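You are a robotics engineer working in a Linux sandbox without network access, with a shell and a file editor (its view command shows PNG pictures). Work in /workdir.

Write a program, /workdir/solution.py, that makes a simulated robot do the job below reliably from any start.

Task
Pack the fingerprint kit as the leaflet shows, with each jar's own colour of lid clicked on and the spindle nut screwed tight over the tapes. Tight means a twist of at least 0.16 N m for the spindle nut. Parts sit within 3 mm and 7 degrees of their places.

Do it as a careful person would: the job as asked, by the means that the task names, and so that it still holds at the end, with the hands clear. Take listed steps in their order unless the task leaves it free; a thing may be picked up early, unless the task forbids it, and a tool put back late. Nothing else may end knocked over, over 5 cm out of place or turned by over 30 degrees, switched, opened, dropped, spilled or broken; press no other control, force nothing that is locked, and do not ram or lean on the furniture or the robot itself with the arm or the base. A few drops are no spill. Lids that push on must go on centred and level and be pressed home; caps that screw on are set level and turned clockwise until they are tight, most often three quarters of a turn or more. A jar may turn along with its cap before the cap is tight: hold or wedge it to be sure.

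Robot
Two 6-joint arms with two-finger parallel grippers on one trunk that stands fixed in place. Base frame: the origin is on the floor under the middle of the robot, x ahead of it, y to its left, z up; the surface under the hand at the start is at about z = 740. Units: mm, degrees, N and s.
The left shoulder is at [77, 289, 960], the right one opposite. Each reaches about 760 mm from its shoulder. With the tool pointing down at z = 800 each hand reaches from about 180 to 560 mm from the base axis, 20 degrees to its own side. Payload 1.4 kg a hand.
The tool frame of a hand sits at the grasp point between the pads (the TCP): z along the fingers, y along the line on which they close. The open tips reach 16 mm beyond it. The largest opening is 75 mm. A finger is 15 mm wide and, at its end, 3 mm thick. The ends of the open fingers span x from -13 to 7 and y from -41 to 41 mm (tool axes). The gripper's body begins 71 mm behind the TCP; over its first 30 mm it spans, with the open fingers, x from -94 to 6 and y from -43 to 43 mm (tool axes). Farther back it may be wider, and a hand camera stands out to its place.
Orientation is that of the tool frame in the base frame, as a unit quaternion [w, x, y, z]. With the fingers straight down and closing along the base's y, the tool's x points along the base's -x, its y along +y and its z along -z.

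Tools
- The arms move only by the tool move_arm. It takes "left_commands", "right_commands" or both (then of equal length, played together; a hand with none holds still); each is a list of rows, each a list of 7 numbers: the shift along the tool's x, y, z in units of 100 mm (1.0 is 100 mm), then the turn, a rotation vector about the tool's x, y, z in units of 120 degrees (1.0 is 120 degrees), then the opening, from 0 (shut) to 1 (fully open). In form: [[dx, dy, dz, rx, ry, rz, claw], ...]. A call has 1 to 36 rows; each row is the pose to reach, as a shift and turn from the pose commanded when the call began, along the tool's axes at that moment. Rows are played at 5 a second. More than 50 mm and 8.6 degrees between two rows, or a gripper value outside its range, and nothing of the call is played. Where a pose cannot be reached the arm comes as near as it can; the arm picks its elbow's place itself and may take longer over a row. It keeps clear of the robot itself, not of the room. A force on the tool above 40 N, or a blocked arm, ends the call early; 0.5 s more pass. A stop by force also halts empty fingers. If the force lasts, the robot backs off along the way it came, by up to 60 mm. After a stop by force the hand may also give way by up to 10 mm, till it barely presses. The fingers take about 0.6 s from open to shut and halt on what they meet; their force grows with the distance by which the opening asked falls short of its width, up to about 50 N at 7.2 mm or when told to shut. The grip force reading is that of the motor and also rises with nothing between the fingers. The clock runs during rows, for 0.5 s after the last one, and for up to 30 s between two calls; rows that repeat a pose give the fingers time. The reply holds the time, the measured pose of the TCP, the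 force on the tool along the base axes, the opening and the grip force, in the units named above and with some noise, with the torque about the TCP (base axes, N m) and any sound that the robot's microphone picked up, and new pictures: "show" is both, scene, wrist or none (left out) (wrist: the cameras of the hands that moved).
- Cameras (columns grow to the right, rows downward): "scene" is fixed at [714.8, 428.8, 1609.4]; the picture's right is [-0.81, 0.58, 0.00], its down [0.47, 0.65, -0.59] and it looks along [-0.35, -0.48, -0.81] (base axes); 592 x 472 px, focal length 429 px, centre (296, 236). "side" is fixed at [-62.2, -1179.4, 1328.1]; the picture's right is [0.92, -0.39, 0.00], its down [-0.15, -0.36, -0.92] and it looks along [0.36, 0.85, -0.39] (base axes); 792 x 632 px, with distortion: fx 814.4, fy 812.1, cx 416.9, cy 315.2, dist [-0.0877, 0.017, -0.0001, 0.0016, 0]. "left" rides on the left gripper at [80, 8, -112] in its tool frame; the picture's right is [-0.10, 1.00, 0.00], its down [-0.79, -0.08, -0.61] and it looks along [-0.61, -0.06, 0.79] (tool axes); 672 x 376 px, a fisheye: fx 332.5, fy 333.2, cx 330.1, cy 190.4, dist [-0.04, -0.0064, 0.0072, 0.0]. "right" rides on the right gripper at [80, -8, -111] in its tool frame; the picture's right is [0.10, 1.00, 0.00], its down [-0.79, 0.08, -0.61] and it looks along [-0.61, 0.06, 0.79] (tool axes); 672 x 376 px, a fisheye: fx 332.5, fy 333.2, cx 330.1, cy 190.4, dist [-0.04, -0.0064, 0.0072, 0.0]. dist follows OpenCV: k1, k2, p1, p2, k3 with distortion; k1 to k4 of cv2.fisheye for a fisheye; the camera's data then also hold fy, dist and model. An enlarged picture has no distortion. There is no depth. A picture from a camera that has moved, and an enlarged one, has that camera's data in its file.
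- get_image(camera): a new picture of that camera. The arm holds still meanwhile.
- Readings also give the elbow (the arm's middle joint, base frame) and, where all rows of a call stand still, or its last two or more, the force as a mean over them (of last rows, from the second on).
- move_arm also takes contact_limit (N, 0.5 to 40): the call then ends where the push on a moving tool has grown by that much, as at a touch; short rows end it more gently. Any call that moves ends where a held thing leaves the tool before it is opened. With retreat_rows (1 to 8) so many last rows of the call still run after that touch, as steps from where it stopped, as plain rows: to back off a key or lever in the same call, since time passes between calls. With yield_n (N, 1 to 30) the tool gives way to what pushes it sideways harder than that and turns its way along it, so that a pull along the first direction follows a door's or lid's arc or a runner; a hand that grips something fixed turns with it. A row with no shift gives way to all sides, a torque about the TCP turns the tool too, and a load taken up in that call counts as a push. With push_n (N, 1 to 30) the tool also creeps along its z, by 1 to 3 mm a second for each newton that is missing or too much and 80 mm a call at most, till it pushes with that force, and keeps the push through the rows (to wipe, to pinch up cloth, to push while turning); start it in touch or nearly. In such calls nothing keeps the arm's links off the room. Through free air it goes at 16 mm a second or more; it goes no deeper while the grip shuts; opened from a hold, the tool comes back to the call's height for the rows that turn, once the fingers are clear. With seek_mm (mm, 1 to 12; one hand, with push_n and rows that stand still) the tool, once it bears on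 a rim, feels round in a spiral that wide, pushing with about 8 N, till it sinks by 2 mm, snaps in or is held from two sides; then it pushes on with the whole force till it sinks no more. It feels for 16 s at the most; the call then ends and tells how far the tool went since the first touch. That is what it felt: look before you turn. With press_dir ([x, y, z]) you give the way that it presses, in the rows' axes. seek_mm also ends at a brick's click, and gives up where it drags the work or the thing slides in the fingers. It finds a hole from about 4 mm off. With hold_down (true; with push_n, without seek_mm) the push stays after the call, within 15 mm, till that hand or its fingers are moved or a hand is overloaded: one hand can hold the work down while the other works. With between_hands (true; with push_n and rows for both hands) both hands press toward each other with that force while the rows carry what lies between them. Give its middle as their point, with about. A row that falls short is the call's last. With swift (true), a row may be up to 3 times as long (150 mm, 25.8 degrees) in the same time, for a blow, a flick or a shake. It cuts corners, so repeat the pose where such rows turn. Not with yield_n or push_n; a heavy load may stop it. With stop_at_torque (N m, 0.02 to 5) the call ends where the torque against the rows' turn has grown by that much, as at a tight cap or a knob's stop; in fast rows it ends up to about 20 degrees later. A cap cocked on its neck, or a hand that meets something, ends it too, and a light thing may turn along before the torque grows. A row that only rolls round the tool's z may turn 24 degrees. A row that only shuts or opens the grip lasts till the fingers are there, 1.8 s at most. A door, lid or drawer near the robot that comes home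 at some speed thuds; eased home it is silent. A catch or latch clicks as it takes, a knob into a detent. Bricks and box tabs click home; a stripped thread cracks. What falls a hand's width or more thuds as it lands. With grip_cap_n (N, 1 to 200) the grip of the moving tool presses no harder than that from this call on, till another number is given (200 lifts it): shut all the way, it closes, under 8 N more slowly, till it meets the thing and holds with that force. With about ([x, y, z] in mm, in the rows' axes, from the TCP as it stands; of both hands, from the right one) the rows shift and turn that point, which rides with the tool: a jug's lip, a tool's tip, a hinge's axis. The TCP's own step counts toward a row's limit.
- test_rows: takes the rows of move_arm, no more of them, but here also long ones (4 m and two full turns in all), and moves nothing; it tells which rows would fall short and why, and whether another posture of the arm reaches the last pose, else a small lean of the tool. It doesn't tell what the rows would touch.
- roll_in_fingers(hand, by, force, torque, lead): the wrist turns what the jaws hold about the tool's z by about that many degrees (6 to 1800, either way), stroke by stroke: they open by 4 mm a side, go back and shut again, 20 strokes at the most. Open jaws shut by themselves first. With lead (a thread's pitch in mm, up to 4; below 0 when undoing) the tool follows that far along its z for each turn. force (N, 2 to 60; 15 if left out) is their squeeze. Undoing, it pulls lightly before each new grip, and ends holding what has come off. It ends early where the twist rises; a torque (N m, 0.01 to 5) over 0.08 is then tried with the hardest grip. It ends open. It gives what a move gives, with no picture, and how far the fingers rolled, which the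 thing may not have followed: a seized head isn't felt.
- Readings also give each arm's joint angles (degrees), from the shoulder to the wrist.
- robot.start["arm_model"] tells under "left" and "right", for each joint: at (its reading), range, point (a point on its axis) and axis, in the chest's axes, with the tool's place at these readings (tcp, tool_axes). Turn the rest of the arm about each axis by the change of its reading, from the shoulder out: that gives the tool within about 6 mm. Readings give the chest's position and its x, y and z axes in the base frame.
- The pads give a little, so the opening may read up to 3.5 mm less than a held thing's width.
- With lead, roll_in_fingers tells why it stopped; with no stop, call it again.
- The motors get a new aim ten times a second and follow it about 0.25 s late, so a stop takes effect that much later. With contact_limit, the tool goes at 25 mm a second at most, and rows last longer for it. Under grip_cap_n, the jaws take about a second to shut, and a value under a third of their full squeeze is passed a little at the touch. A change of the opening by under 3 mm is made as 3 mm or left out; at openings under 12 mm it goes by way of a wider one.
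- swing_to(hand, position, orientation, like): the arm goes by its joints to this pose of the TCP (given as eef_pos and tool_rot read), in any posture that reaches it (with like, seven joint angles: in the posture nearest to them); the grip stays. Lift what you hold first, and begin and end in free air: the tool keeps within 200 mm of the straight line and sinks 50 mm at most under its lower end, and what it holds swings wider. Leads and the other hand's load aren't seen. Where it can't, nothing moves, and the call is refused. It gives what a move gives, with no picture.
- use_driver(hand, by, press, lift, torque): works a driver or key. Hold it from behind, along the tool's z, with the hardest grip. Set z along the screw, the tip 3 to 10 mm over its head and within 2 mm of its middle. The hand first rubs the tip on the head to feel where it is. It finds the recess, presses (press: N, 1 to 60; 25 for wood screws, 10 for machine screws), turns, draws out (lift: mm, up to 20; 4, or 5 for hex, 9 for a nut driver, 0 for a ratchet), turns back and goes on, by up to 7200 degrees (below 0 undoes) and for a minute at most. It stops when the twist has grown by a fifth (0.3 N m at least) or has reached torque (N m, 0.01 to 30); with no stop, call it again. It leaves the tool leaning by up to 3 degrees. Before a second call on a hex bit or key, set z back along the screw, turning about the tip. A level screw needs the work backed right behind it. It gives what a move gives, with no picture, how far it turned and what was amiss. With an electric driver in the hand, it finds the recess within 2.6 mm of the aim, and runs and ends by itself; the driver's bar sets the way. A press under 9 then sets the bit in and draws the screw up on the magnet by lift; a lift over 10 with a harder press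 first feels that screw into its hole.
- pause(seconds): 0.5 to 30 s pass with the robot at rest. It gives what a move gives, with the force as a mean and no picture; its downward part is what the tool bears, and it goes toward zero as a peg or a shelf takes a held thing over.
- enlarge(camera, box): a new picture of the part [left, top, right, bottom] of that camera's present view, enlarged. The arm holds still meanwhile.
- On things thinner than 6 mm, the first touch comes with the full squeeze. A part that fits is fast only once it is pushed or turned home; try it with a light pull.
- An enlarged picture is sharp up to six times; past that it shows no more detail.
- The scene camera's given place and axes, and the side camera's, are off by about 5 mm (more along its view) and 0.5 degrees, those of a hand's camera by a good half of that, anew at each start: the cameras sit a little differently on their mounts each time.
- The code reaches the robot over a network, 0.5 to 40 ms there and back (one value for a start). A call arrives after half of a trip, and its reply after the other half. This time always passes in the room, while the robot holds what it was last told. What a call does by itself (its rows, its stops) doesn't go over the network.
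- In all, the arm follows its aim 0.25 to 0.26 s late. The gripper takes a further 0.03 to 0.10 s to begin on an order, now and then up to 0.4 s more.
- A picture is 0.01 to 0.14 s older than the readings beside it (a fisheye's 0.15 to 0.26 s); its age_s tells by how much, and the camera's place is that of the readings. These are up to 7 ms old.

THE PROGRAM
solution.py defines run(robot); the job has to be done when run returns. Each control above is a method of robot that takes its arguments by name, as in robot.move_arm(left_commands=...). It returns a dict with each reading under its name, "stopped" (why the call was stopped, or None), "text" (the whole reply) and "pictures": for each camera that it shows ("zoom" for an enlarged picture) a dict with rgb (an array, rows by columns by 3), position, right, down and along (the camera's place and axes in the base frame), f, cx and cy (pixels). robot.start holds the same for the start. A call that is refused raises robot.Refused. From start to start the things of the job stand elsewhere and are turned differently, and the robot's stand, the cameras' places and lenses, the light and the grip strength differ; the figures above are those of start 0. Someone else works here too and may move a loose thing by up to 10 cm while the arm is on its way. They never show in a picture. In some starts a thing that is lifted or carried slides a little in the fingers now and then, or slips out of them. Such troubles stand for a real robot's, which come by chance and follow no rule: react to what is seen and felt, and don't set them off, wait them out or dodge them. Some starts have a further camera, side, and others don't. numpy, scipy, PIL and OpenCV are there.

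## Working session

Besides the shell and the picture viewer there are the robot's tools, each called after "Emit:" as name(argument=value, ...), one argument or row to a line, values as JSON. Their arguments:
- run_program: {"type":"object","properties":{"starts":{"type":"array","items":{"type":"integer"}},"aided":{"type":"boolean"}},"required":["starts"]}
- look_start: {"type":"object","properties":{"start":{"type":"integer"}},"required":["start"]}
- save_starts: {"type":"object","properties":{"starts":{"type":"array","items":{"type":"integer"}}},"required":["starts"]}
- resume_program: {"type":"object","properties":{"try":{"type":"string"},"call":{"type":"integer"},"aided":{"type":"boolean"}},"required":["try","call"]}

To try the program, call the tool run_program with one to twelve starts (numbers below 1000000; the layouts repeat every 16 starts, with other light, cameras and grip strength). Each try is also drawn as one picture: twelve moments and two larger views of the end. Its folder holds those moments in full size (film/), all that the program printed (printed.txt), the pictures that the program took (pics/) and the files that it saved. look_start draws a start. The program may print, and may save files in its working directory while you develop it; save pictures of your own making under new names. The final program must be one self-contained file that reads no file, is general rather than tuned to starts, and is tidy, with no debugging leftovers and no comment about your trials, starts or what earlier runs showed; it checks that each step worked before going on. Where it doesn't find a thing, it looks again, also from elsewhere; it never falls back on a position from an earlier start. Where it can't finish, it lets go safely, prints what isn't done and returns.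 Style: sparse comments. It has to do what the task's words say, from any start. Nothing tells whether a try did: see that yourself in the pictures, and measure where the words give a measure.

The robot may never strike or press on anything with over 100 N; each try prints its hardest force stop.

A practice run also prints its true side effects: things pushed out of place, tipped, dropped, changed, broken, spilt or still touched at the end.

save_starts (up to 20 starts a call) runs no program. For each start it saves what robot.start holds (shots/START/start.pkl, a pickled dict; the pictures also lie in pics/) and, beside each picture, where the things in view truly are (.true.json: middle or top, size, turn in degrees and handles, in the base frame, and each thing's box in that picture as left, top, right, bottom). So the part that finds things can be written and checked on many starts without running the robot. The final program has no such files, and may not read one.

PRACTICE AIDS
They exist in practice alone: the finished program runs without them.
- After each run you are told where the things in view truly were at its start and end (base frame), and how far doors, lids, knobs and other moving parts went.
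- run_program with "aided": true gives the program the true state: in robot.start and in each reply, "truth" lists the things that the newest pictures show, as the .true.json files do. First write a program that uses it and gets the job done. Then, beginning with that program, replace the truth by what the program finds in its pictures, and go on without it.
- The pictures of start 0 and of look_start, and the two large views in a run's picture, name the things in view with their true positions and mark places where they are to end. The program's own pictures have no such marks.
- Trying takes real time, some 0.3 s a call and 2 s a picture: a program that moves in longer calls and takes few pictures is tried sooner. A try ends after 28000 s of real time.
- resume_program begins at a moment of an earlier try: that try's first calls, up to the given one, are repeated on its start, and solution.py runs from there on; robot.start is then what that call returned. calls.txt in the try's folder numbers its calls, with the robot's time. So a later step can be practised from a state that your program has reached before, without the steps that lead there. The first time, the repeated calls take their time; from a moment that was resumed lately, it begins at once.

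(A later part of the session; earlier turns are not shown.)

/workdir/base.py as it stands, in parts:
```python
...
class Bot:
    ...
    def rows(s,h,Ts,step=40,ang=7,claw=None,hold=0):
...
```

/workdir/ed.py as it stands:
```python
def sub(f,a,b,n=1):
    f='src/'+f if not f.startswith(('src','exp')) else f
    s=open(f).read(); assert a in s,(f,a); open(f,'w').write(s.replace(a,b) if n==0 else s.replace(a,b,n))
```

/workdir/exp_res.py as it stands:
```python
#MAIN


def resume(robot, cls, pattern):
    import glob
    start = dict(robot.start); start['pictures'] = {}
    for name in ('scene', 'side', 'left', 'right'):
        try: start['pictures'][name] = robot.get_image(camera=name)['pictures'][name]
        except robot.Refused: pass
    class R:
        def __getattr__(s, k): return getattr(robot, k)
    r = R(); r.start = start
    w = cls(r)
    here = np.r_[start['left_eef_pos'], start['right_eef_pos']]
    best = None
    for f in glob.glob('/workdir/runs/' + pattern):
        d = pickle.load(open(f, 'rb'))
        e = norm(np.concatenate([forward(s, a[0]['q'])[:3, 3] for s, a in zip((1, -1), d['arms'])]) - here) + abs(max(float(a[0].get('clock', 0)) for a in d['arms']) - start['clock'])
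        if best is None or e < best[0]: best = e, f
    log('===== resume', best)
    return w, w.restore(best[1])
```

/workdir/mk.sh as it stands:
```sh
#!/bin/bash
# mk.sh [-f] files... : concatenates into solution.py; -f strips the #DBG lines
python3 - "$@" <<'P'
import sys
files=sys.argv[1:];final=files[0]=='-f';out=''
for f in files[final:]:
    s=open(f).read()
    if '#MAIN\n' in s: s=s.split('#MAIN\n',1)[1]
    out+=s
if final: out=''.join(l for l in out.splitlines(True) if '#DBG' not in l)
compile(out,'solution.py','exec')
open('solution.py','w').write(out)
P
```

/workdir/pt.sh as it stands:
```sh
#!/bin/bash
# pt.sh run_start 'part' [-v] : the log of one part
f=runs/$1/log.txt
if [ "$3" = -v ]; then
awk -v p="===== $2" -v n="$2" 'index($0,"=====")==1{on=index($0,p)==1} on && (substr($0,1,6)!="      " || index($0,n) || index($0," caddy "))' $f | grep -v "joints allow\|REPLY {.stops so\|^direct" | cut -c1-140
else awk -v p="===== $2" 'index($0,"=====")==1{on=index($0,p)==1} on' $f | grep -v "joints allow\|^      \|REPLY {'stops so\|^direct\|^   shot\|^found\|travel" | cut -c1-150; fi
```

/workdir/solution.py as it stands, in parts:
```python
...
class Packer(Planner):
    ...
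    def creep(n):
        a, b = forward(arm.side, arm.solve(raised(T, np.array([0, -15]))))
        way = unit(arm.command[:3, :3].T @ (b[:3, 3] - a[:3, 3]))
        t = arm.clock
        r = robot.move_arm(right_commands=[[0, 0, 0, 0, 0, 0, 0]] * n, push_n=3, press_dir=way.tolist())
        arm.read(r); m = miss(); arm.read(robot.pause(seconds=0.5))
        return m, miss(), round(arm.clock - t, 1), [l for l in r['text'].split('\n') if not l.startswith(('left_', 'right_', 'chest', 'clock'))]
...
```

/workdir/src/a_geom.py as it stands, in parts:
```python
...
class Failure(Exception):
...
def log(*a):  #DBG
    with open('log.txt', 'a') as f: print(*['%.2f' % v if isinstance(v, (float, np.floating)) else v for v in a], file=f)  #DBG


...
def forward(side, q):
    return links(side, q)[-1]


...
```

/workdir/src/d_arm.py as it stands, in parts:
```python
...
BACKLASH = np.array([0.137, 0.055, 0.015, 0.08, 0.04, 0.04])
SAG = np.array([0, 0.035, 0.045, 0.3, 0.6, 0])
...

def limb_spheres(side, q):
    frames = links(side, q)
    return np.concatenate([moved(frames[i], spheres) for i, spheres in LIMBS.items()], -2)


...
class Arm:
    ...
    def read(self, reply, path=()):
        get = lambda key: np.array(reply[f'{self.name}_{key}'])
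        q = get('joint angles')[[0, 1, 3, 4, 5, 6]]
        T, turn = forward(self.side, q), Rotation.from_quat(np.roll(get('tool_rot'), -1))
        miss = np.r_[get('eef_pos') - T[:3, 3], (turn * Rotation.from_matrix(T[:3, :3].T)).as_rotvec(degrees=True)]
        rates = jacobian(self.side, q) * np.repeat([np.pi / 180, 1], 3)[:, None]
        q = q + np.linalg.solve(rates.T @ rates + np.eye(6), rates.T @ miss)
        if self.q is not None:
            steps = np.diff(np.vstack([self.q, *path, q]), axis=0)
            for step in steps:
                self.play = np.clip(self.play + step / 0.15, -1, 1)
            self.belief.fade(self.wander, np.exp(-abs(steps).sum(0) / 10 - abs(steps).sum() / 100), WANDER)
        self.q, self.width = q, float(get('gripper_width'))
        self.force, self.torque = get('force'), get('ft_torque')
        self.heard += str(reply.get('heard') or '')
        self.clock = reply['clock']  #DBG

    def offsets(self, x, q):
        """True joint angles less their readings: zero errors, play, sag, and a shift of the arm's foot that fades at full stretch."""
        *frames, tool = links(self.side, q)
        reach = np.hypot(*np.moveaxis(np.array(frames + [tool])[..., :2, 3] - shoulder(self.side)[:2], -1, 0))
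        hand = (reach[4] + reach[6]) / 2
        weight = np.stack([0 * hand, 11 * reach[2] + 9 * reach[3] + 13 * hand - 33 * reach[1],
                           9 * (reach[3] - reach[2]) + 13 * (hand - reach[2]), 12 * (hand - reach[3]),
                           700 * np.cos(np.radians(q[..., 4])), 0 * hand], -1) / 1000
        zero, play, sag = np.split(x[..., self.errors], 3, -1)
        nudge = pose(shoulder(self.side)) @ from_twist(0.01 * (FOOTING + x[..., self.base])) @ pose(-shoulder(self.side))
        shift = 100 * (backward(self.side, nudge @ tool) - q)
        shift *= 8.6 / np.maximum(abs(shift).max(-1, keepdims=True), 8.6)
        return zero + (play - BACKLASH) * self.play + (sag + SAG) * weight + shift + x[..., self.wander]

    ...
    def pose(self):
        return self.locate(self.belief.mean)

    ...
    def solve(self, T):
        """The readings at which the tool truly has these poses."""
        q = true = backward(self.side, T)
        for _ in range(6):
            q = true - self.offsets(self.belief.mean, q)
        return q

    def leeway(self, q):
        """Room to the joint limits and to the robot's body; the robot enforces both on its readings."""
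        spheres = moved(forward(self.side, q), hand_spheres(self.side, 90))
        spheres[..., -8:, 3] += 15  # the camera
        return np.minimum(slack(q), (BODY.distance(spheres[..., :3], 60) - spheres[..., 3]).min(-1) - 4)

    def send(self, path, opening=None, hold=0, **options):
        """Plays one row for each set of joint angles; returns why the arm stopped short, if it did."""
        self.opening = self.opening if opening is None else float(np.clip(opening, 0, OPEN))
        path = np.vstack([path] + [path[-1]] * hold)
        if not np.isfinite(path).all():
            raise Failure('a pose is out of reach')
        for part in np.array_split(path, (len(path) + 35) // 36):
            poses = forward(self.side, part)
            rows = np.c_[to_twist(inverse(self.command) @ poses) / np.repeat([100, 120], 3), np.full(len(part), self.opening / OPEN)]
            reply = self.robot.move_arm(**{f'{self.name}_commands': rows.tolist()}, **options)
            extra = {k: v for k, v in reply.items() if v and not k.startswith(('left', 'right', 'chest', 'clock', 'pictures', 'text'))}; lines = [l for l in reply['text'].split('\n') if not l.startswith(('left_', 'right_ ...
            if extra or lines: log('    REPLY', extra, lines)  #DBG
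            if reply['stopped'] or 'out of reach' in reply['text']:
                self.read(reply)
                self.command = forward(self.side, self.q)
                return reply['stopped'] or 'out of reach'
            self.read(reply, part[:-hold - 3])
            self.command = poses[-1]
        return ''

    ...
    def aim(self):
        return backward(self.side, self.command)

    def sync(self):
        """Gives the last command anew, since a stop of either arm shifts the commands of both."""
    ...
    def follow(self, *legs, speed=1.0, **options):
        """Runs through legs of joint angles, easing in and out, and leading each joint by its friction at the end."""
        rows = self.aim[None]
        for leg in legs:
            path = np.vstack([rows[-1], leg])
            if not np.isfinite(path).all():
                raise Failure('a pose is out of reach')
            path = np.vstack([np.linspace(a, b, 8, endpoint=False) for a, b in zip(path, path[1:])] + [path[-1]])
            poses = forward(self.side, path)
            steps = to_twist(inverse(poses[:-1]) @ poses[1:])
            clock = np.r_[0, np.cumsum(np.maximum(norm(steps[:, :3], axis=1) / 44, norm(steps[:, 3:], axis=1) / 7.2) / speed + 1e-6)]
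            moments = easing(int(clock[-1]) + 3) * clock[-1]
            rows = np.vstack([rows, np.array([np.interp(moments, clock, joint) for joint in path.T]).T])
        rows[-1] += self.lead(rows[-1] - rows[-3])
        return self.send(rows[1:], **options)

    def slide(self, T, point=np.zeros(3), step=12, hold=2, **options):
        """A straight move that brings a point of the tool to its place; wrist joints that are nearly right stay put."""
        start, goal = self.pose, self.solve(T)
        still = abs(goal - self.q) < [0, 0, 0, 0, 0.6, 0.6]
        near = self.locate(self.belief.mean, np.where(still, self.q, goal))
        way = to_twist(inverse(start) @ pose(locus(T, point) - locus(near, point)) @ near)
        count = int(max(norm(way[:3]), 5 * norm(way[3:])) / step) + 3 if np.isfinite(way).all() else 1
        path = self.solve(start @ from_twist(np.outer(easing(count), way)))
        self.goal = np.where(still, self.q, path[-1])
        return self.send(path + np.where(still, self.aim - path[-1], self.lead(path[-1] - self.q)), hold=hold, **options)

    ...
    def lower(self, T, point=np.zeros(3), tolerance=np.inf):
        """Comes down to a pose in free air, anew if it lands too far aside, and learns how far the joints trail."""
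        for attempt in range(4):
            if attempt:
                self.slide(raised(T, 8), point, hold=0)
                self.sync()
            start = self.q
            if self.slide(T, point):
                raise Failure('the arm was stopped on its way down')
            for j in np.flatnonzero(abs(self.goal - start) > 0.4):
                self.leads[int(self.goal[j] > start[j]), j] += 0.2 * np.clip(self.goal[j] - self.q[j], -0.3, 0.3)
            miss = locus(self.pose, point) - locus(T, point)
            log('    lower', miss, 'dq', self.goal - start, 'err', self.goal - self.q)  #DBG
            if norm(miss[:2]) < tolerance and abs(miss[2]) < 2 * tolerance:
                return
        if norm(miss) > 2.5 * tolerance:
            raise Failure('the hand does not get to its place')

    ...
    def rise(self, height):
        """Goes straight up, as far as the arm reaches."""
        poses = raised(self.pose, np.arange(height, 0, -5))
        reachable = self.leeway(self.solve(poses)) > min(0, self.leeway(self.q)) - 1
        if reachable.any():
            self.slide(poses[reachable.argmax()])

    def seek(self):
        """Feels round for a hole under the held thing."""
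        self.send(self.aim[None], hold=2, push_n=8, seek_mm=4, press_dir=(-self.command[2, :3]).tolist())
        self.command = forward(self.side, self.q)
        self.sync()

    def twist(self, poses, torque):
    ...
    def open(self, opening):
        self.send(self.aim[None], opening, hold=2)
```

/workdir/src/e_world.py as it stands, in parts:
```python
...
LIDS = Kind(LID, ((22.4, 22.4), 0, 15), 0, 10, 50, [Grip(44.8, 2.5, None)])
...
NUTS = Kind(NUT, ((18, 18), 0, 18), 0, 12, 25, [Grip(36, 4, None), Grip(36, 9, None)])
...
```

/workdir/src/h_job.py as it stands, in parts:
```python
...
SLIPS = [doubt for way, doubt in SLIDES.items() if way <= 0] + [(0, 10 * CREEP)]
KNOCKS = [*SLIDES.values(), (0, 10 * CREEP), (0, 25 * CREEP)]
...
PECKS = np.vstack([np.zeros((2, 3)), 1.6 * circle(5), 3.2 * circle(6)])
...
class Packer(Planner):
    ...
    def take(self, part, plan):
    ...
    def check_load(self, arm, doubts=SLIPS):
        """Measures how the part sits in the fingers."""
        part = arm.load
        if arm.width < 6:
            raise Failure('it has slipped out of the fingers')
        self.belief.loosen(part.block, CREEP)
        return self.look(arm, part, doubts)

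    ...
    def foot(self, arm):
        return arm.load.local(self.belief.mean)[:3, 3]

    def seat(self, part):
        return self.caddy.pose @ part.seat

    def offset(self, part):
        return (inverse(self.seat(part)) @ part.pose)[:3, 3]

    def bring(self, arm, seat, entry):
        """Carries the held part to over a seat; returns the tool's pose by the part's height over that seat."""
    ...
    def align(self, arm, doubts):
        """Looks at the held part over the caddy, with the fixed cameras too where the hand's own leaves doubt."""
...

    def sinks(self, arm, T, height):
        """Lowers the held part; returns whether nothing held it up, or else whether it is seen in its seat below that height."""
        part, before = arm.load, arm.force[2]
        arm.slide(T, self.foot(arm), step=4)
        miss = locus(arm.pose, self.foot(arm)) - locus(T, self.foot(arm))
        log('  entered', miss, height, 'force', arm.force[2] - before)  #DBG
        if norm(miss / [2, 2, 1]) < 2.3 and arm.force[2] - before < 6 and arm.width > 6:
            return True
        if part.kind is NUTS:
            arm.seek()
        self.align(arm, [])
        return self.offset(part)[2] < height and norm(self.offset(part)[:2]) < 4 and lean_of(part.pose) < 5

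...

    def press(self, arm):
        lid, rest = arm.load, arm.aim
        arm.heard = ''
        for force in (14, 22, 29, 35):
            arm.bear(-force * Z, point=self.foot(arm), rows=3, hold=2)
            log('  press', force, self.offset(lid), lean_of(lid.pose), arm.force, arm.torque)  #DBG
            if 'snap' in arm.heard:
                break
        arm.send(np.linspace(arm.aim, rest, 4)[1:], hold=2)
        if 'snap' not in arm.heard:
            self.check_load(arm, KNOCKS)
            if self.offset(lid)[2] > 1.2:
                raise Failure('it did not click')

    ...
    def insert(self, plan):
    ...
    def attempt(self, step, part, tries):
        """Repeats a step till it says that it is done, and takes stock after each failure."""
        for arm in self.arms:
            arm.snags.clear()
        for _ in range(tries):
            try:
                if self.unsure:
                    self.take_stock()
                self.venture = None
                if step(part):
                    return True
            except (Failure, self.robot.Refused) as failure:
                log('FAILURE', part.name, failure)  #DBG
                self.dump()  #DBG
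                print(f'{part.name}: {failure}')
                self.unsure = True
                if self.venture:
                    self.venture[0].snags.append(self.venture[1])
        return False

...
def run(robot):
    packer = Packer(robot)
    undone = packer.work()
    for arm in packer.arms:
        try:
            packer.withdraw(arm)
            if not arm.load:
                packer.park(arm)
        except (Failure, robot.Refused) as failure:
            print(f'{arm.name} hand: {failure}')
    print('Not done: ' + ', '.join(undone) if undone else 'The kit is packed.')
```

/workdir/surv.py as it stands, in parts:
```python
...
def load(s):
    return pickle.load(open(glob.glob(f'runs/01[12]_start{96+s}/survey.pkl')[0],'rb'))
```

```bash
cd /workdir && python3 - <<'E'
from ed import sub
sub('d_arm.py','''        return zero + (play - BACKLASH) * self.play + (sag + SAG) * weight + shift + x[..., self.wander]''',
'''        return zero + (play - BACKLASH) * self.play_after(q - self.q) + (sag + SAG) * weight + shift + x[..., self.wander]''')
sub('d_arm.py','''                self.play = np.clip(self.play + step / 0.15, -1, 1)
''','''                self.play = self.play_after(step)
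''')
sub('d_arm.py','''    def offsets(self, x, q):''','''    def play_after(self, step):
        return np.clip(self.play + step / 0.15, -1, 1)

    def offsets(self, x, q):''')
sub('d_arm.py','''        for _ in range(6):
            q = true''','''        for _ in range(7):
            q = true''')
sub('d_arm.py','''        path = np.vstack([path] + [path[-1]] * hold)
        if not np.isfinite(path).all():
            raise Failure('a pose is out of reach')
''','''        path = reachable(np.vstack([path] + [path[-1]] * hold))
''')
sub('d_arm.py','''            path = np.vstack([rows[-1], leg])
            if not np.isfinite(path).all():
                raise Failure('a pose is out of reach')
''','''            path = reachable(np.vstack([rows[-1], leg]))
''')
sub('d_arm.py','''def limb_spheres(side, q):''','''def reachable(q):
    if not np.isfinite(q).all():
        raise Failure('a pose is out of reach')
    return q


def limb_spheres(side, q):''')
sub('d_arm.py','start, goal = self.pose, self.solve(T)','start, goal = self.pose, reachable(self.solve(T))')
sub('d_arm.py',''' + 3 if np.isfinite(way).all() else 1''',''' + 3''')
sub('d_arm.py','''        reachable = self.leeway(self.solve(poses)) > min(0, self.leeway(self.q)) - 1
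        if reachable.any():
            self.slide(poses[reachable.argmax()])''','''        usable = self.leeway(self.solve(poses)) > min(0, self.leeway(self.q)) - 1
        if usable.any():
            self.slide(poses[usable.argmax()])''')
sub('d_arm.py','''    def seek(self):
        """Feels round for a hole under the held thing."""
        self.send(self.aim[None], hold=2, push_n=8, seek_mm=4, press_dir=(-self.command[2, :3]).tolist())
        self.command = forward(self.side, self.q)
        self.sync()
''','''    def creep(self, depth, force, **options):
        """Goes down by about this much or till it bears on something. Rows that stand still don't scatter the aim."""
        self.send(self.aim[None], hold=int(depth / 3), push_n=force, press_dir=(-self.command[2, :3]).tolist(), **options)
        self.command = forward(self.side, self.q)
''')
sub('d_arm.py','''        for attempt in range(4):
            if attempt:''','''        for attempt in range(5):
            if attempt:''')
sub('d_arm.py','''            if norm(miss[:2]) < tolerance and abs(miss[2]) < 2 * tolerance:
                return
        if norm(miss) > 2.5 * tolerance:''','''            if norm(miss[:2]) < tolerance + 0.2 * attempt and abs(miss[2]) < 3:
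                return
        if norm(miss) > 4:''')
sub('d_arm.py','''            if norm(miss[:2]) < tolerance + 0.2 * attempt and abs(miss[2]) < 3:''','''            if norm(miss * [1, 1, 0.4]) < tolerance + 0.2 * attempt:''')
s=open('src/h_job.py').read()
a=s.index('    def sinks(self');b=s.index('    def press(self')
s=s[:a]+'''    def sinks(self, arm):
        """Lets the held part creep into its seat; returns whether it went in."""
        part, entry = arm.load, arm.load.kind.entry
        is_below = lambda height, aside: self.offset(part)[2] < height and norm(self.offset(part)[:2]) < aside and arm.width > 6
        arm.creep(self.offset(part)[2] - entry + 8, 4)
        log('  entered', self.offset(part), entry - 4, 'force', arm.force[2])  #DBG
        if part.kind is NUTS and not is_below(entry - 4, 4):
            arm.creep(6, 8, seek_mm=4)
            log('  sought', self.offset(part))  #DBG
        if not is_below(entry - 4, 4):
            return False
        for force in (4, 7) if part.kind not in (LIDS, NUTS) else ():
            arm.creep(self.offset(part)[2] + 4, force)
            log('  deeper', self.offset(part), 'force', arm.force[2])  #DBG
            if is_below(4, 8):
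                break
        return is_below(10, 8)

    def enter(self, arm, target):
        """Lowers the held part into its seat, trying all around where it lands on the rim."""
        entry, doubts = arm.load.kind.entry, SLIPS
        for aside in pose(PECKS):
            for height, tolerance in ((entry + 13, np.inf), (entry + 3, 1.2)):
                self.align(arm, doubts)
                arm.lower(aside @ target(height), self.foot(arm), tolerance)
            inside = self.sinks(arm)
            arm.sync()
            if inside:
                return
            log('  RIM')  #DBG
            arm.slide(target(entry + 24))
            doubts = KNOCKS
        raise Failure('it does not go in')

'''+s[b:]
open('src/h_job.py','w').write(s)
sub('h_job.py','except (Failure, self.robot.Refused) as failure:','except (Failure, ValueError, self.robot.Refused) as failure:')
sub('h_job.py','''                log('FAILURE', part.name, failure)  #DBG
''','''                log('FAILURE', part.name, failure, __import__('traceback').format_exc() if isinstance(failure, ValueError) else '')  #DBG
''')
sub('h_job.py','except (Failure, robot.Refused) as failure:','except (Failure, ValueError, robot.Refused) as failure:')
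E
cat > exp_a.py <<'E'
#MAIN
def run(robot):
    w, _ = resume(robot, Packer, '043_start141/d*.pkl')
    for name in ('white cards', 'black cards', 'ink box'):
        part = w.parts[name]; log('=====', name, 0)
        plan = w.plan(part); w.take(part, plan); arm = plan.arm
        target = w.bring(arm, lambda: w.seat(part), part.kind.entry)
        for i in range(6):
            w.enter(arm, target); log('  seated')
            arm.slide(target(part.kind.entry + 26)); w.check_load(arm, KNOCKS)
        w.insert(plan)
E
./mk.sh src/[a-h]*.py exp_res.py exp_a.py
```

```text
(no output)
```

Emit:
resume_program(
  try="043_start141",
  call=183,
)

```text
start 141: the program crashed; ended at 735 s after 336 calls; force stops 0; side effects: fk pack black is still touched; picture: runs/047_start141/film.png
truly, at the start (base frame, mm): kit caddy middle [529.0, 61.0, 788.0], turned -98.0 degrees; powder jar middle [453.0, 286.0, 763.0], turned -136.0 degrees; powder jar middle [367.0, 243.0, 763.0], turned -78.0 degrees; powder jar middle [372.0, 357.0, 763.0], turned 43.0 degrees; powder brush middle [560.0, 398.0, 813.0], turned -91.0 degrees; powder brush middle [558.0, 294.0, 813.0], turned -91.0 degrees; magnetic wand middle [559.0, 346.0, 797.0], turned -91.0 degrees; card pack middle [543.0, -245.0, 781.0], turned -89.0 degrees; card pack middle [544.0, -293.0, 781.0], turned -89.0 degrees; ink box middle [542.0, -197.0, 781.0], turned -89.0 degrees; ultraviolet torch middle [393.0, -382.0, 783.0], turned -175.0 degrees; brass loupe middle [388.0, -206.0, 762.0], turned 69.0 degrees; lifting tape roll middle [367.0, -85.0, 752.0], turned 120.0 degrees; lifting tape roll middle [343.0, -315.0, 752.0], turned 63.0 degrees; jar lid middle [729.0, 478.0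, 747.0], turned 79.0 degrees; jar lid middle [477.0, 446.0, 747.0], turned -119.0 degrees
truly, at the end (base frame, mm): kit caddy middle [529.0, 61.0, 788.0], turned -98.0 degrees; powder jar middle [506.0, 190.0, 775.0], turned 170.0 degrees; powder jar middle [497.0, 126.0, 775.0], turned -2.0 degrees; powder jar middle [490.0, 61.0, 775.0], turned -101.0 degrees; powder brush middle [560.0, 398.0, 813.0], turned -91.0 degrees; powder brush middle [558.0, 294.0, 813.0], turned -91.0 degrees; magnetic wand middle [559.0, 346.0, 797.0], turned -91.0 degrees; card pack middle [481.0, 0.0, 785.0], turned -98.0 degrees; card pack middle [474.0, -39.0, 831.0], turned 83.0 degrees; ink box middle [542.0, -197.0, 781.0], turned -88.0 degrees; ultraviolet torch middle [393.0, -382.0, 783.0], turned -175.0 degrees; brass loupe middle [388.0, -206.0, 762.0], turned 69.0 degrees; lifting tape roll middle [367.0, -85.0, 752.0], turned 120.0 degrees; lifting tape roll middle [343.0, -315.0, 752.0], turned 63.0 degrees; jar lid middle [506.0, 190.0, 796.0], turned 53.0 degrees; jar lid middle [497.0, 126.0, 796.0], turned -162.0 degrees
Traceback (most recent call last):
  File "solution.py", line 1762, in run
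    w.enter(arm, target); log('  seated')
    ~~~~~~~^^^^^^^^^^^^^
  File "solution.py", line 1573, in enter
    raise Failure('it does not go in')
<run_path>.Failure: it does not go in
```

```bash
cd /workdir && grep -h "=====\|^plan\|lower\|entered\|deeper\|RIM\|seated\|REPLY" runs/047_start141/log.txt | sed 's/ dq .*//' | cut -c1-110 | awk '/lower/{printf "%s",substr($0,10); next} {print}' | cut -c1-220
```

```text
===== resume (np.float64(2.017040508903802), '/workdir/runs/043_start141/d071.pkl')
===== white cards 0
plan white cards 7.18 right Grip(width=56, tips=44, heading=0) pitch 20.00 heading 91.95 site None q [  4.1   
 [2.42 0.32 0.84] [-1.17 -0.81 -3.68] [ 0.89 -0.11 -0.52] [ 0.81 -1.16 -1.85] [-2.07 -0.02 -1.22] [-0.19 -0.48 -0.28]  entered [ 0.13  0.19 17.81] 18 force 1.60
  deeper [-0.71 -0.22  2.56] force 0.90
  seated
 [ 0.01  0.11 -0.9 ] [-2.1   0.28 -2.43] [-0.96 -0.63 -1.54]  entered [-0.27  0.28 16.99] 18 force 0.10
  deeper [-0.87 -0.56  4.49] force 2.00
  deeper [-0.73 -0.61 -0.41] force 8.90
  seated
 [-1.57  0.39 -2.01] [ 0.62  0.16 -0.6 ]  entered [-0.37  0.17 18.01] 18 force 1.30
  RIM
 [-2.62 -1.58 -4.19] [-1.93 -0.95 -1.57] [-1.02 -0.6  -0.57]  entered [ 1.54 -2.03 21.22] 18 force 5.70
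  RIM
 [-0.11 -0.22 -0.9 ] [0.52 0.46 0.24]  entered [-1.24  0.97 17.75] 18 force 1.70
  deeper [-1.29 -0.67  2.43] force 2.50
  seated
 [0.25 0.23 0.4 ] [-2.26 -0.99 -2.45] [ 0.4  -0.92 -1.22]  entered [ 0.07  0.29 17.96] 18 force 1.80
  deeper [ 0.17 -0.44  3.17] force 2.00
  seated
 [ 1.04 -0.34  0.69] [0.76 0.47 0.64]  entered [-0.84  0.41 19.22] 18 force 1.40
  RIM
 [-0.41 -0.03 -1.33] [ 1.3   1.1  -0.92] [ 0.38  0.37 -0.72]  entered [-0.52 -0.   18.6 ] 18 force 2.30
  RIM
 [-1.39 -1.19 -1.99] [-1.09 -0.69 -1.95] [ 0.32 -1.12  0.28]  entered [-0.38  0.57 16.72] 18 force -0.20
  deeper [-0.91  0.39  5.26] force 1.40
  deeper [-0.45 -0.63 -1.79] force 12.30
  seated
 [1.63 1.37 2.73] [-0.22  0.22 -2.07]  entered [-0.47 -0.49 18.7 ] 18 force 1.60
  RIM
 [-0.22  0.14 -2.19] [ 0.1  -0.17  0.41]  entered [-0.11 -0.77 18.27] 18 force 1.30
  RIM
 [-0.26  0.33 -0.11] [-0.13  0.23 -0.07]  entered [-0.53 -0.33 17.21] 18 force -0.40
  deeper [-0.97 -0.98  3.63] force 1.60
  seated
 [0.75 0.02 0.01] [ 0.58 -0.54 -0.57]  entered [ 1.61 -0.87 19.72] 18 force 8.40
  RIM
 [ 2.52  1.02 -0.63] [ 1.12  0.09 -0.26]  entered [ 0.38 -0.36 18.51] 18 force 1.60
  RIM
 [ 0.35 -0.04  0.78] [-0.04 -0.18  0.81]  entered [-0.84  0.43 19.19] 18 force 2.90
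  RIM
 [-1.16 -0.23 -2.72] [-0.74 -0.34  0.43]  entered [-1.87 -1.23 19.41] 18 force 2.30
  RIM
 [0.53 0.56 0.32] [-3.19 -1.4  -2.79] [-0.95 -0.66 -1.93]  entered [ 1.72 -3.14 20.07] 18 force 9.00
  RIM
 [-0.29 -0.72 -2.21] [0.15 0.3  0.91]  entered [ 1.77 -0.24 19.96] 18 force 6.00
  RIM
 [-1.12 -0.6  -0.92] [-0.7  -0.26  0.49]  entered [ 0.19  0.18 17.46] 18 force 0.20
  deeper [ 0.09 -0.23  5.13] force 2.20
  deeper [ 0.15 -1.15 -2.33] force 11.70
  seated True False [-0.15 -0.09 -1.1 ] 0.25 caddy [527.26  61.3  774.14]
===== black cards 0
plan black cards 4.87 right Grip(width=56, tips=44, heading=0) pitch 15.00 heading -88.74 site None q [  0.98 
 [ 0.78 -0.51  0.16] [-0.23  0.1   0.15] [ 0.44 -0.26 -2.7 ] [ 1.14  0.31 -0.16]  entered [-0.84  0.27 20.26] 18 force 1.10
  RIM
 [ 0.33  0.52 -0.61] [-0.77  0.73 -1.08]  entered [-0.78 -0.16 19.04] 18 force 2.00
  RIM
 [ 0.31 -0.06  0.12] [-0.34 -0.02 -0.72]  entered [-0.67 -0.18 17.95] 18 force 1.10
  deeper [-1.25  0.2   5.75] force 2.80
  deeper [-1.04  0.23 -1.28] force 8.40
  seated
 [0.89 0.01 0.42] [-0.16 -0.63 -1.04]  entered [ 0.23 -0.26 18.56] 18 force 1.90
  RIM
 [ 0.41 -0.29 -0.49] [ 2.04 -0.18  2.66] [1.32 0.37 0.65]  entered [-0.21  0.18 18.49] 18 force 1.30
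  RIM
 [ 0.26 -0.43 -0.52] [ 0.2  -0.34  0.2 ]  entered [-0.6   0.44 19.08] 18 force 1.20
  RIM
 [ 0.22 -0.26 -1.56] [-0.32 -0.64 -0.98]  entered [-0.99 -0.65 18.55] 18 force 2.00
  RIM
 [ 0.82 -0.25 -0.19] [-0.4  -0.15 -0.11]  entered [-0.21 -1.12 18.85] 18 force 1.20
  RIM
 [-0.63  0.15 -0.12] [ 0.22 -0.02  0.58]  entered [ 2.34 -0.47 21.17] 18 force 5.40
  RIM
 [ 0.31 -0.12 -1.59] [ 0.75  0.64 -0.15]  entered [ 0.41  0.9  20.04] 18 force 3.20
  RIM
 [ 0.85 -0.43 -0.71] [-1.3  -1.43 -1.74] [-0.61  0.83 -0.45]  entered [-1.08  0.72 18.54] 18 force 1.40
  RIM
 [-0.85  0.58 -0.45] [-2.26 -0.78 -1.8 ] [-1.2  -0.07 -2.94] [0.78 0.31 1.06]  entered [-2.76 -0.98 20.63] 18 force 9.60
  RIM
 [-1.1  -0.57 -1.15] [0.24 0.32 0.87]  entered [-1.31 -2.96 21.36] 18 force 5.80
  RIM
 [ 0.99 -0.22 -0.3 ] [0.95 0.53 2.06] [0.37 0.44 0.75]  entered [ 2.38 -2.95 20.13] 18 force 9.00
  RIM
 [-0.81 -0.21 -1.88] [-0.11  0.05 -0.39]  entered [ 3.03  0.74 20.41] 18 force 2.30
  RIM
 [-0.32  0.53  0.1 ] [-0.13  0.91 -1.09]  entered [ 0.91  2.66 20.77] 18 force 7.70
  RIM
```

```bash
cd /workdir && python3 - <<'E'
from ed import sub
sub('d_arm.py','hold=int(depth / 3), push_n','hold=int(depth / 1.8), push_n')
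E
./mk.sh src/[a-h]*.py exp_res.py exp_a.py; cat > ins.sh <<'E'
#!/bin/bash
grep -h "=====\|^plan\|lower\|entered\|deeper\|sought\|RIM\|seated\|REPLY\|FAILURE" runs/$1/log.txt | sed 's/ dq .*//' | cut -c1-110 | awk '/^    lower/{l=substr($0,10);n++; next} /entered/{printf "%d%s %s",n,l,$0;n=0;next} /deeper|sought/{printf " |%s",substr($0,9);next} {print}' | cut -c1-220
E
chmod +x ins.sh
```

```text
(no output)
```

Emit:
resume_program(
  try="043_start141",
  call=183,
)

```text
start 141: the program ran to its end; ended at 702 s after 270 calls; force stops 0; side effects: none; picture: runs/048_start141/film.png
truly, at the start (base frame, mm): kit caddy middle [529.0, 61.0, 788.0], turned -98.0 degrees; powder jar middle [453.0, 286.0, 763.0], turned -136.0 degrees; powder jar middle [367.0, 243.0, 763.0], turned -78.0 degrees; powder jar middle [372.0, 357.0, 763.0], turned 43.0 degrees; powder brush middle [560.0, 398.0, 813.0], turned -91.0 degrees; powder brush middle [558.0, 294.0, 813.0], turned -91.0 degrees; magnetic wand middle [559.0, 346.0, 797.0], turned -91.0 degrees; card pack middle [543.0, -245.0, 781.0], turned -89.0 degrees; card pack middle [544.0, -293.0, 781.0], turned -89.0 degrees; ink box middle [542.0, -197.0, 781.0], turned -89.0 degrees; ultraviolet torch middle [393.0, -382.0, 783.0], turned -175.0 degrees; brass loupe middle [388.0, -206.0, 762.0], turned 69.0 degrees; lifting tape roll middle [367.0, -85.0, 752.0], turned 120.0 degrees; lifting tape roll middle [343.0, -315.0, 752.0], turned 63.0 degrees; jar lid middle [729.0, 478.0, 747.0], turned 79.0 degrees; jar lid middle [477.0, 446.0, 747.0], turned -119.0 degrees
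truly, at the end (base frame, mm): kit caddy middle [529.0, 61.0, 788.0], turned -98.0 degrees; powder jar middle [506.0, 190.0, 775.0], turned 170.0 degrees; powder jar middle [497.0, 126.0, 775.0], turned -2.0 degrees; powder jar middle [490.0, 61.0, 775.0], turned -101.0 degrees; powder brush middle [560.0, 398.0, 813.0], turned -91.0 degrees; powder brush middle [558.0, 294.0, 813.0], turned -91.0 degrees; magnetic wand middle [559.0, 346.0, 797.0], turned -91.0 degrees; card pack middle [480.0, 1.0, 785.0], turned -98.0 degrees; card pack middle [476.0, -37.0, 785.0], turned 82.0 degrees; ink box middle [472.0, -75.0, 785.0], turned -98.0 degrees; ultraviolet torch middle [393.0, -382.0, 783.0], turned -175.0 degrees; brass loupe middle [388.0, -206.0, 762.0], turned 69.0 degrees; lifting tape roll middle [367.0, -85.0, 752.0], turned 120.0 degrees; lifting tape roll middle [343.0, -315.0, 752.0], turned 63.0 degrees; jar lid middle [506.0, 190.0, 796.0], turned 53.0 degrees; jar lid middle [497.0, 126.0, 796.0], turned -162.0 degrees
```

```bash
cd /workdir && ./ins.sh 048_start141
```

```text
===== resume (np.float64(2.017040508903802), '/workdir/runs/043_start141/d071.pkl')
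===== white cards 0
plan white cards 7.18 right Grip(width=56, tips=44, heading=0) pitch 20.00 heading 91.95 site None q [  4.1   
4 [-0.02 -0.71 -0.76]   entered [ 1.11 -0.77 20.55] 18 force 7.30  RIM
3 [-0.82 -0.61 -1.69]   entered [ 1.3  -1.53 19.85] 18 force 6.40  RIM
3 [ 0.07 -0.38 -2.1 ]   entered [-1.07  0.51 15.33] 18 force 1.80 | [-1.51 -0.8  -1.39] force 9.20  seated
3 [ 0.57 -0.68 -0.68]   entered [-0.24  0.21 14.33] 18 force 2.10 | [-0.27 -1.11 -2.4 ] force 10.00  seated
2 [-0.93  0.07 -1.36]   entered [-0.57 -0.36 14.22] 18 force 3.20 | [-0.62 -1.48 -1.79] force 5.80  seated
2 [ 0.1  -0.14 -0.87]   entered [-1.27 -0.09 15.12] 18 force 0.60 | [-1.36 -0.97 -0.9 ] force 5.30  seated
2 [0.6  0.45 0.51]   entered [-1.18 -0.35 14.67] 18 force 2.10 | [-0.87 -1.7  -2.05] force 10.30  seated
2 [-0.38 -0.4  -1.83]   entered [ 0.09 -0.01 14.74] 18 force 1.70 | [ 0.18 -0.24 -0.98] force 9.70  seated
3 [-0.52  0.33 -1.36]   entered [-0.74 -0.34 14.6 ] 18 force 1.00 | [-1.2  -1.5  -1.34] force 5.10  seated True False [-1.21 -0.23 -0.87] 0.58 caddy [527.28  61.17 774.14]
===== black cards 0
plan black cards 4.86 right Grip(width=56, tips=44, heading=0) pitch 15.00 heading -88.74 site None q [  0.97 
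4 [0.72 0.39 0.76]   entered [-0.47  0.31 14.35] 18 force 1.30 | [ 0.39 -0.95 -1.21] force 8.40  seated
2 [-0.42  0.15 -0.05]   entered [-0.81 -0.39 17.67] 18 force 1.20 | [-0.82  0.13 -0.96] force 7.10  seated
2 [0.48 0.09 1.62]   entered [ 0.03  0.34 15.04] 18 force 1.30 | [ 0.52  0.51 -1.13] force 7.60  seated
2 [ 0.65 -0.53  0.55]   entered [ 0.69 -0.12 13.89] 18 force 0.70 | [ 0.75 -0.55 -1.16] force 7.80  seated
2 [ 0.37 -0.34 -0.03]   entered [-0.3  -0.38 15.1 ] 18 force 3.50 | [ 0.19 -0.13 -1.74] force 8.10  seated
2 [-0.03  0.11  1.08]   entered [-0.07 -0.67 13.73] 18 force 1.00 | [ 0.3  -0.62 -0.92] force 5.90  seated
2 [-0.27 -0.13  0.45]   entered [ 0.14 -0.18 14.56] 18 force 2.10 | [ 0.29  0.06 -1.5 ] force 9.10  seated True False [-0.21  0.25 -1.57] 0.31 caddy [527.32  61.25 774.11]
===== ink box 0
plan ink box 4.73 right Grip(width=56, tips=44, heading=0) pitch 10.00 heading 91.37 site None q [ 12.73  62.2
6 [0.25 0.14 0.67]   entered [-0.39  0.09 13.85] 18 force 1.90 | [-0.19 -0.3  -1.62] force 7.40  seated
2 [ 0.27  0.04 -0.19]   entered [-0.53  0.28 13.44] 18 force 0.70 | [-0.28  0.15 -1.55] force 6.30  seated
2 [-0.15 -0.53 -0.77]   entered [-0.3   0.62 15.74] 18 force 2.40 | [-0.12 -0.15 -1.45] force 6.00  seated
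2 [ 0.62 -0.35  0.53]   entered [ 0.01  0.83 14.9 ] 18 force 2.20 | [ 0.12  0.21 -1.97] force 6.20  seated
2 [-0.84 -0.33 -0.69]   entered [-0.37  0.26 15.9 ] 18 force 2.00 | [ 0.04 -0.11 -1.98] force 6.40  seated
2 [-0.44 -0.25  1.22]   entered [-0.09  0.05 15.05] 18 force 1.30 | [ 0.05  0.42 -1.73] force 8.40  seated
2 [0.84 0.41 0.05]   entered [-0.39  1.02 13.96] 18 force 2.40 | [-0.12  1.28 -1.49] force 7.10  seated True False [0.31 0.74 0.84] 1.13 caddy [527.31  61.37 774.22]
```

```bash
cd /workdir; ./pt.sh 043_start136 'black jar' | sed -n '1,60p' | grep -v "^    lower" | cut -c1-200; ./pt.sh 043_start138 'red jar' -v | head -14; ./pt.sh 043_start143 'white lid' -v | head -12
```

```text
===== black jar 0.63
caddy 540.17 [334.91 -70.15 774.  ] False
leaflet 0.63 [ 618.12 -195.88  743.  ] 0.00
leaflet [ 613.17 -194.77  744.23] -2.85
gone ['black jar', 'white jar', 'red jar', 'black lid', 'white lid', 'red lid', 'white cards', 'black cards', 'ink box', 'lower tape', 'upper tape', '
plan black jar 9.91 left Grip(width=42, tips=25, heading=None) pitch 25.00 heading 36.00 site None q [-33.54  18.15 133.97  -2.68  90.53   5.42]
  off [ 0.77 -0.22  0.4  -0.27  0.07  0.05]
  gripped 41.00
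    DOUBT black jar left share 0.62 0.78 merit 14.52 14.72 [ 1.2   0.51 -0.29  0.84 -2.05 -0.  ]
  in hand [ 1.61  0.8   0.6   0.79 -1.99 -0.23] 41.00
FAILURE black jar its place is out of reach
FAILURE black jar its place is out of reach
  bring 1 2.77 -17.78 [-37.86  22.05 125.79  12.88  71.12 -50.35]
plan black jar 10.73 left Grip(width=42, tips=25, heading=None) pitch 25.00 heading -18.40 site None q [-38.95  21.51 126.94  11.99  68.64 -51.57]
  off [ 0.   -0.66  0.14  0.15  0.04  0.16]
  gripped 41.00
  in hand [-0.15 -0.3   0.54 -0.21 -0.18  0.23] 41.00
  bring 1 6.54 -50.43 [53.85 58.04 59.91 30.95 90.5   6.71]
    DOUBT caddy left share 1.00 1.00 merit 6.91 20.27 [ 5.24  5.76 -1.36  0.39 -0.85 -0.38]
    DOUBT black jar left share 0.54 0.72 merit 11.03 11.35 [ 0.95  0.66 -0.43  1.36 -1.79 -0.  ]
  align [-7.91 -2.68 50.32] 3.16 +- [0.21 0.16 0.22 0.2  0.21 0.75] force [-6.5  9.5 -0.9]
    DOUBT caddy left share 1.00 1.00 merit 24.06 28.31 [ 1.37  1.45 -0.68  0.13 -0.16 -0.13]
  align [ 0.55 -0.4  35.33] 0.11 +- [0.2  0.15 0.2  0.18 0.19 0.75] force [-7.  10.9 -1.2]
  entered [-1.45  2.03 -0.53] 17.50 force 2.40
  entered [-1.77  2.68 -0.68] 8 force -1.70
    DOUBT caddy left share 1.00 1.00 merit 20.82 25.85 [ 3.53  2.48 -0.24  0.23 -0.63 -0.07]
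    DOUBT black jar left share 0.61 0.62 merit 10.71 12.44 [ 2.21  1.39  2.37  0.03 -0.57 -0.  ]
  seated True False [0.59 0.02 1.16] 0.26 caddy [322.72 -48.08 774.15]
===== red jar 40.03
plan red jar 7.60 left Grip(width=42, tips=25, heading=None) pitch -10.00 heading 24.00 site None q [-18.99  25.26 127.24  38.69  91.63   1.
  travel left [261.92 367.81 831.69] via 0.00 831.69 280.00 room 1.13
      left caddy ok share 0.90 n 406 of 453 sur 0.61 [ 0.11  0.08 -0.08 -0.02  0.03 -0.06]
      left red jar NO share 0.01 n 2 of 173 sur 0.28 [-0.04 -0.06 -0.04 -0.01  0.    0.01]
   shot 48 t 177.00
  colour -0.09 share 0.01 173
FAILURE red jar it is not where it was seen
  travel left [ 210.99  401.44 1050.34] via 0.00 894.31 800.00 room 2.20
      scene caddy ok share 0.91 n 590 of 645 sur 0.12 [-0.  0.  0. -0. -0. -0.]
   shot 49 t 185.90
      scene caddy ok share 0.91 n 590 of 645 sur 0.11 [-0.  0.  0. -0. -0. -0.]
   shot 50 t 185.90
      side caddy ok share 0.98 n 177 of 181 sur 0.33 [ 0.   -0.   -0.01 -0.   -0.    0.  ]
===== white lid 52.27
plan white lid 8.94 left Grip(width=44.8, tips=2.5, heading=None) pitch -5.00 heading -60.00 site None q [ 21.33  14.16 150.5   16.94  93.22
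  travel left [229.33 279.29 800.99] via 0.00 800.99 800.00 room 1.34
      left white lid NO share 0.13 n 9 of 70 sur 0.77 [-0.63  0.02 -0.11  0.    0.1   0.  ]
   shot 61 t 251.50
  colour -0.13 share 0.13 70
FAILURE white lid it is not where it was seen
  travel left [ 212.06  396.42 1042.39] via 0.00 861.68 800.00 room 2.02
      scene caddy ok share 0.88 n 311 of 354 sur 0.11 [-0.01  0.01 -0.01  0.   -0.   -0.  ]
   shot 62 t 261.80
      scene caddy ok share 0.88 n 311 of 354 sur 0.11 [-0.01  0.01 -0.01  0.   -0.   -0.  ]
   shot 63 t 261.80
```

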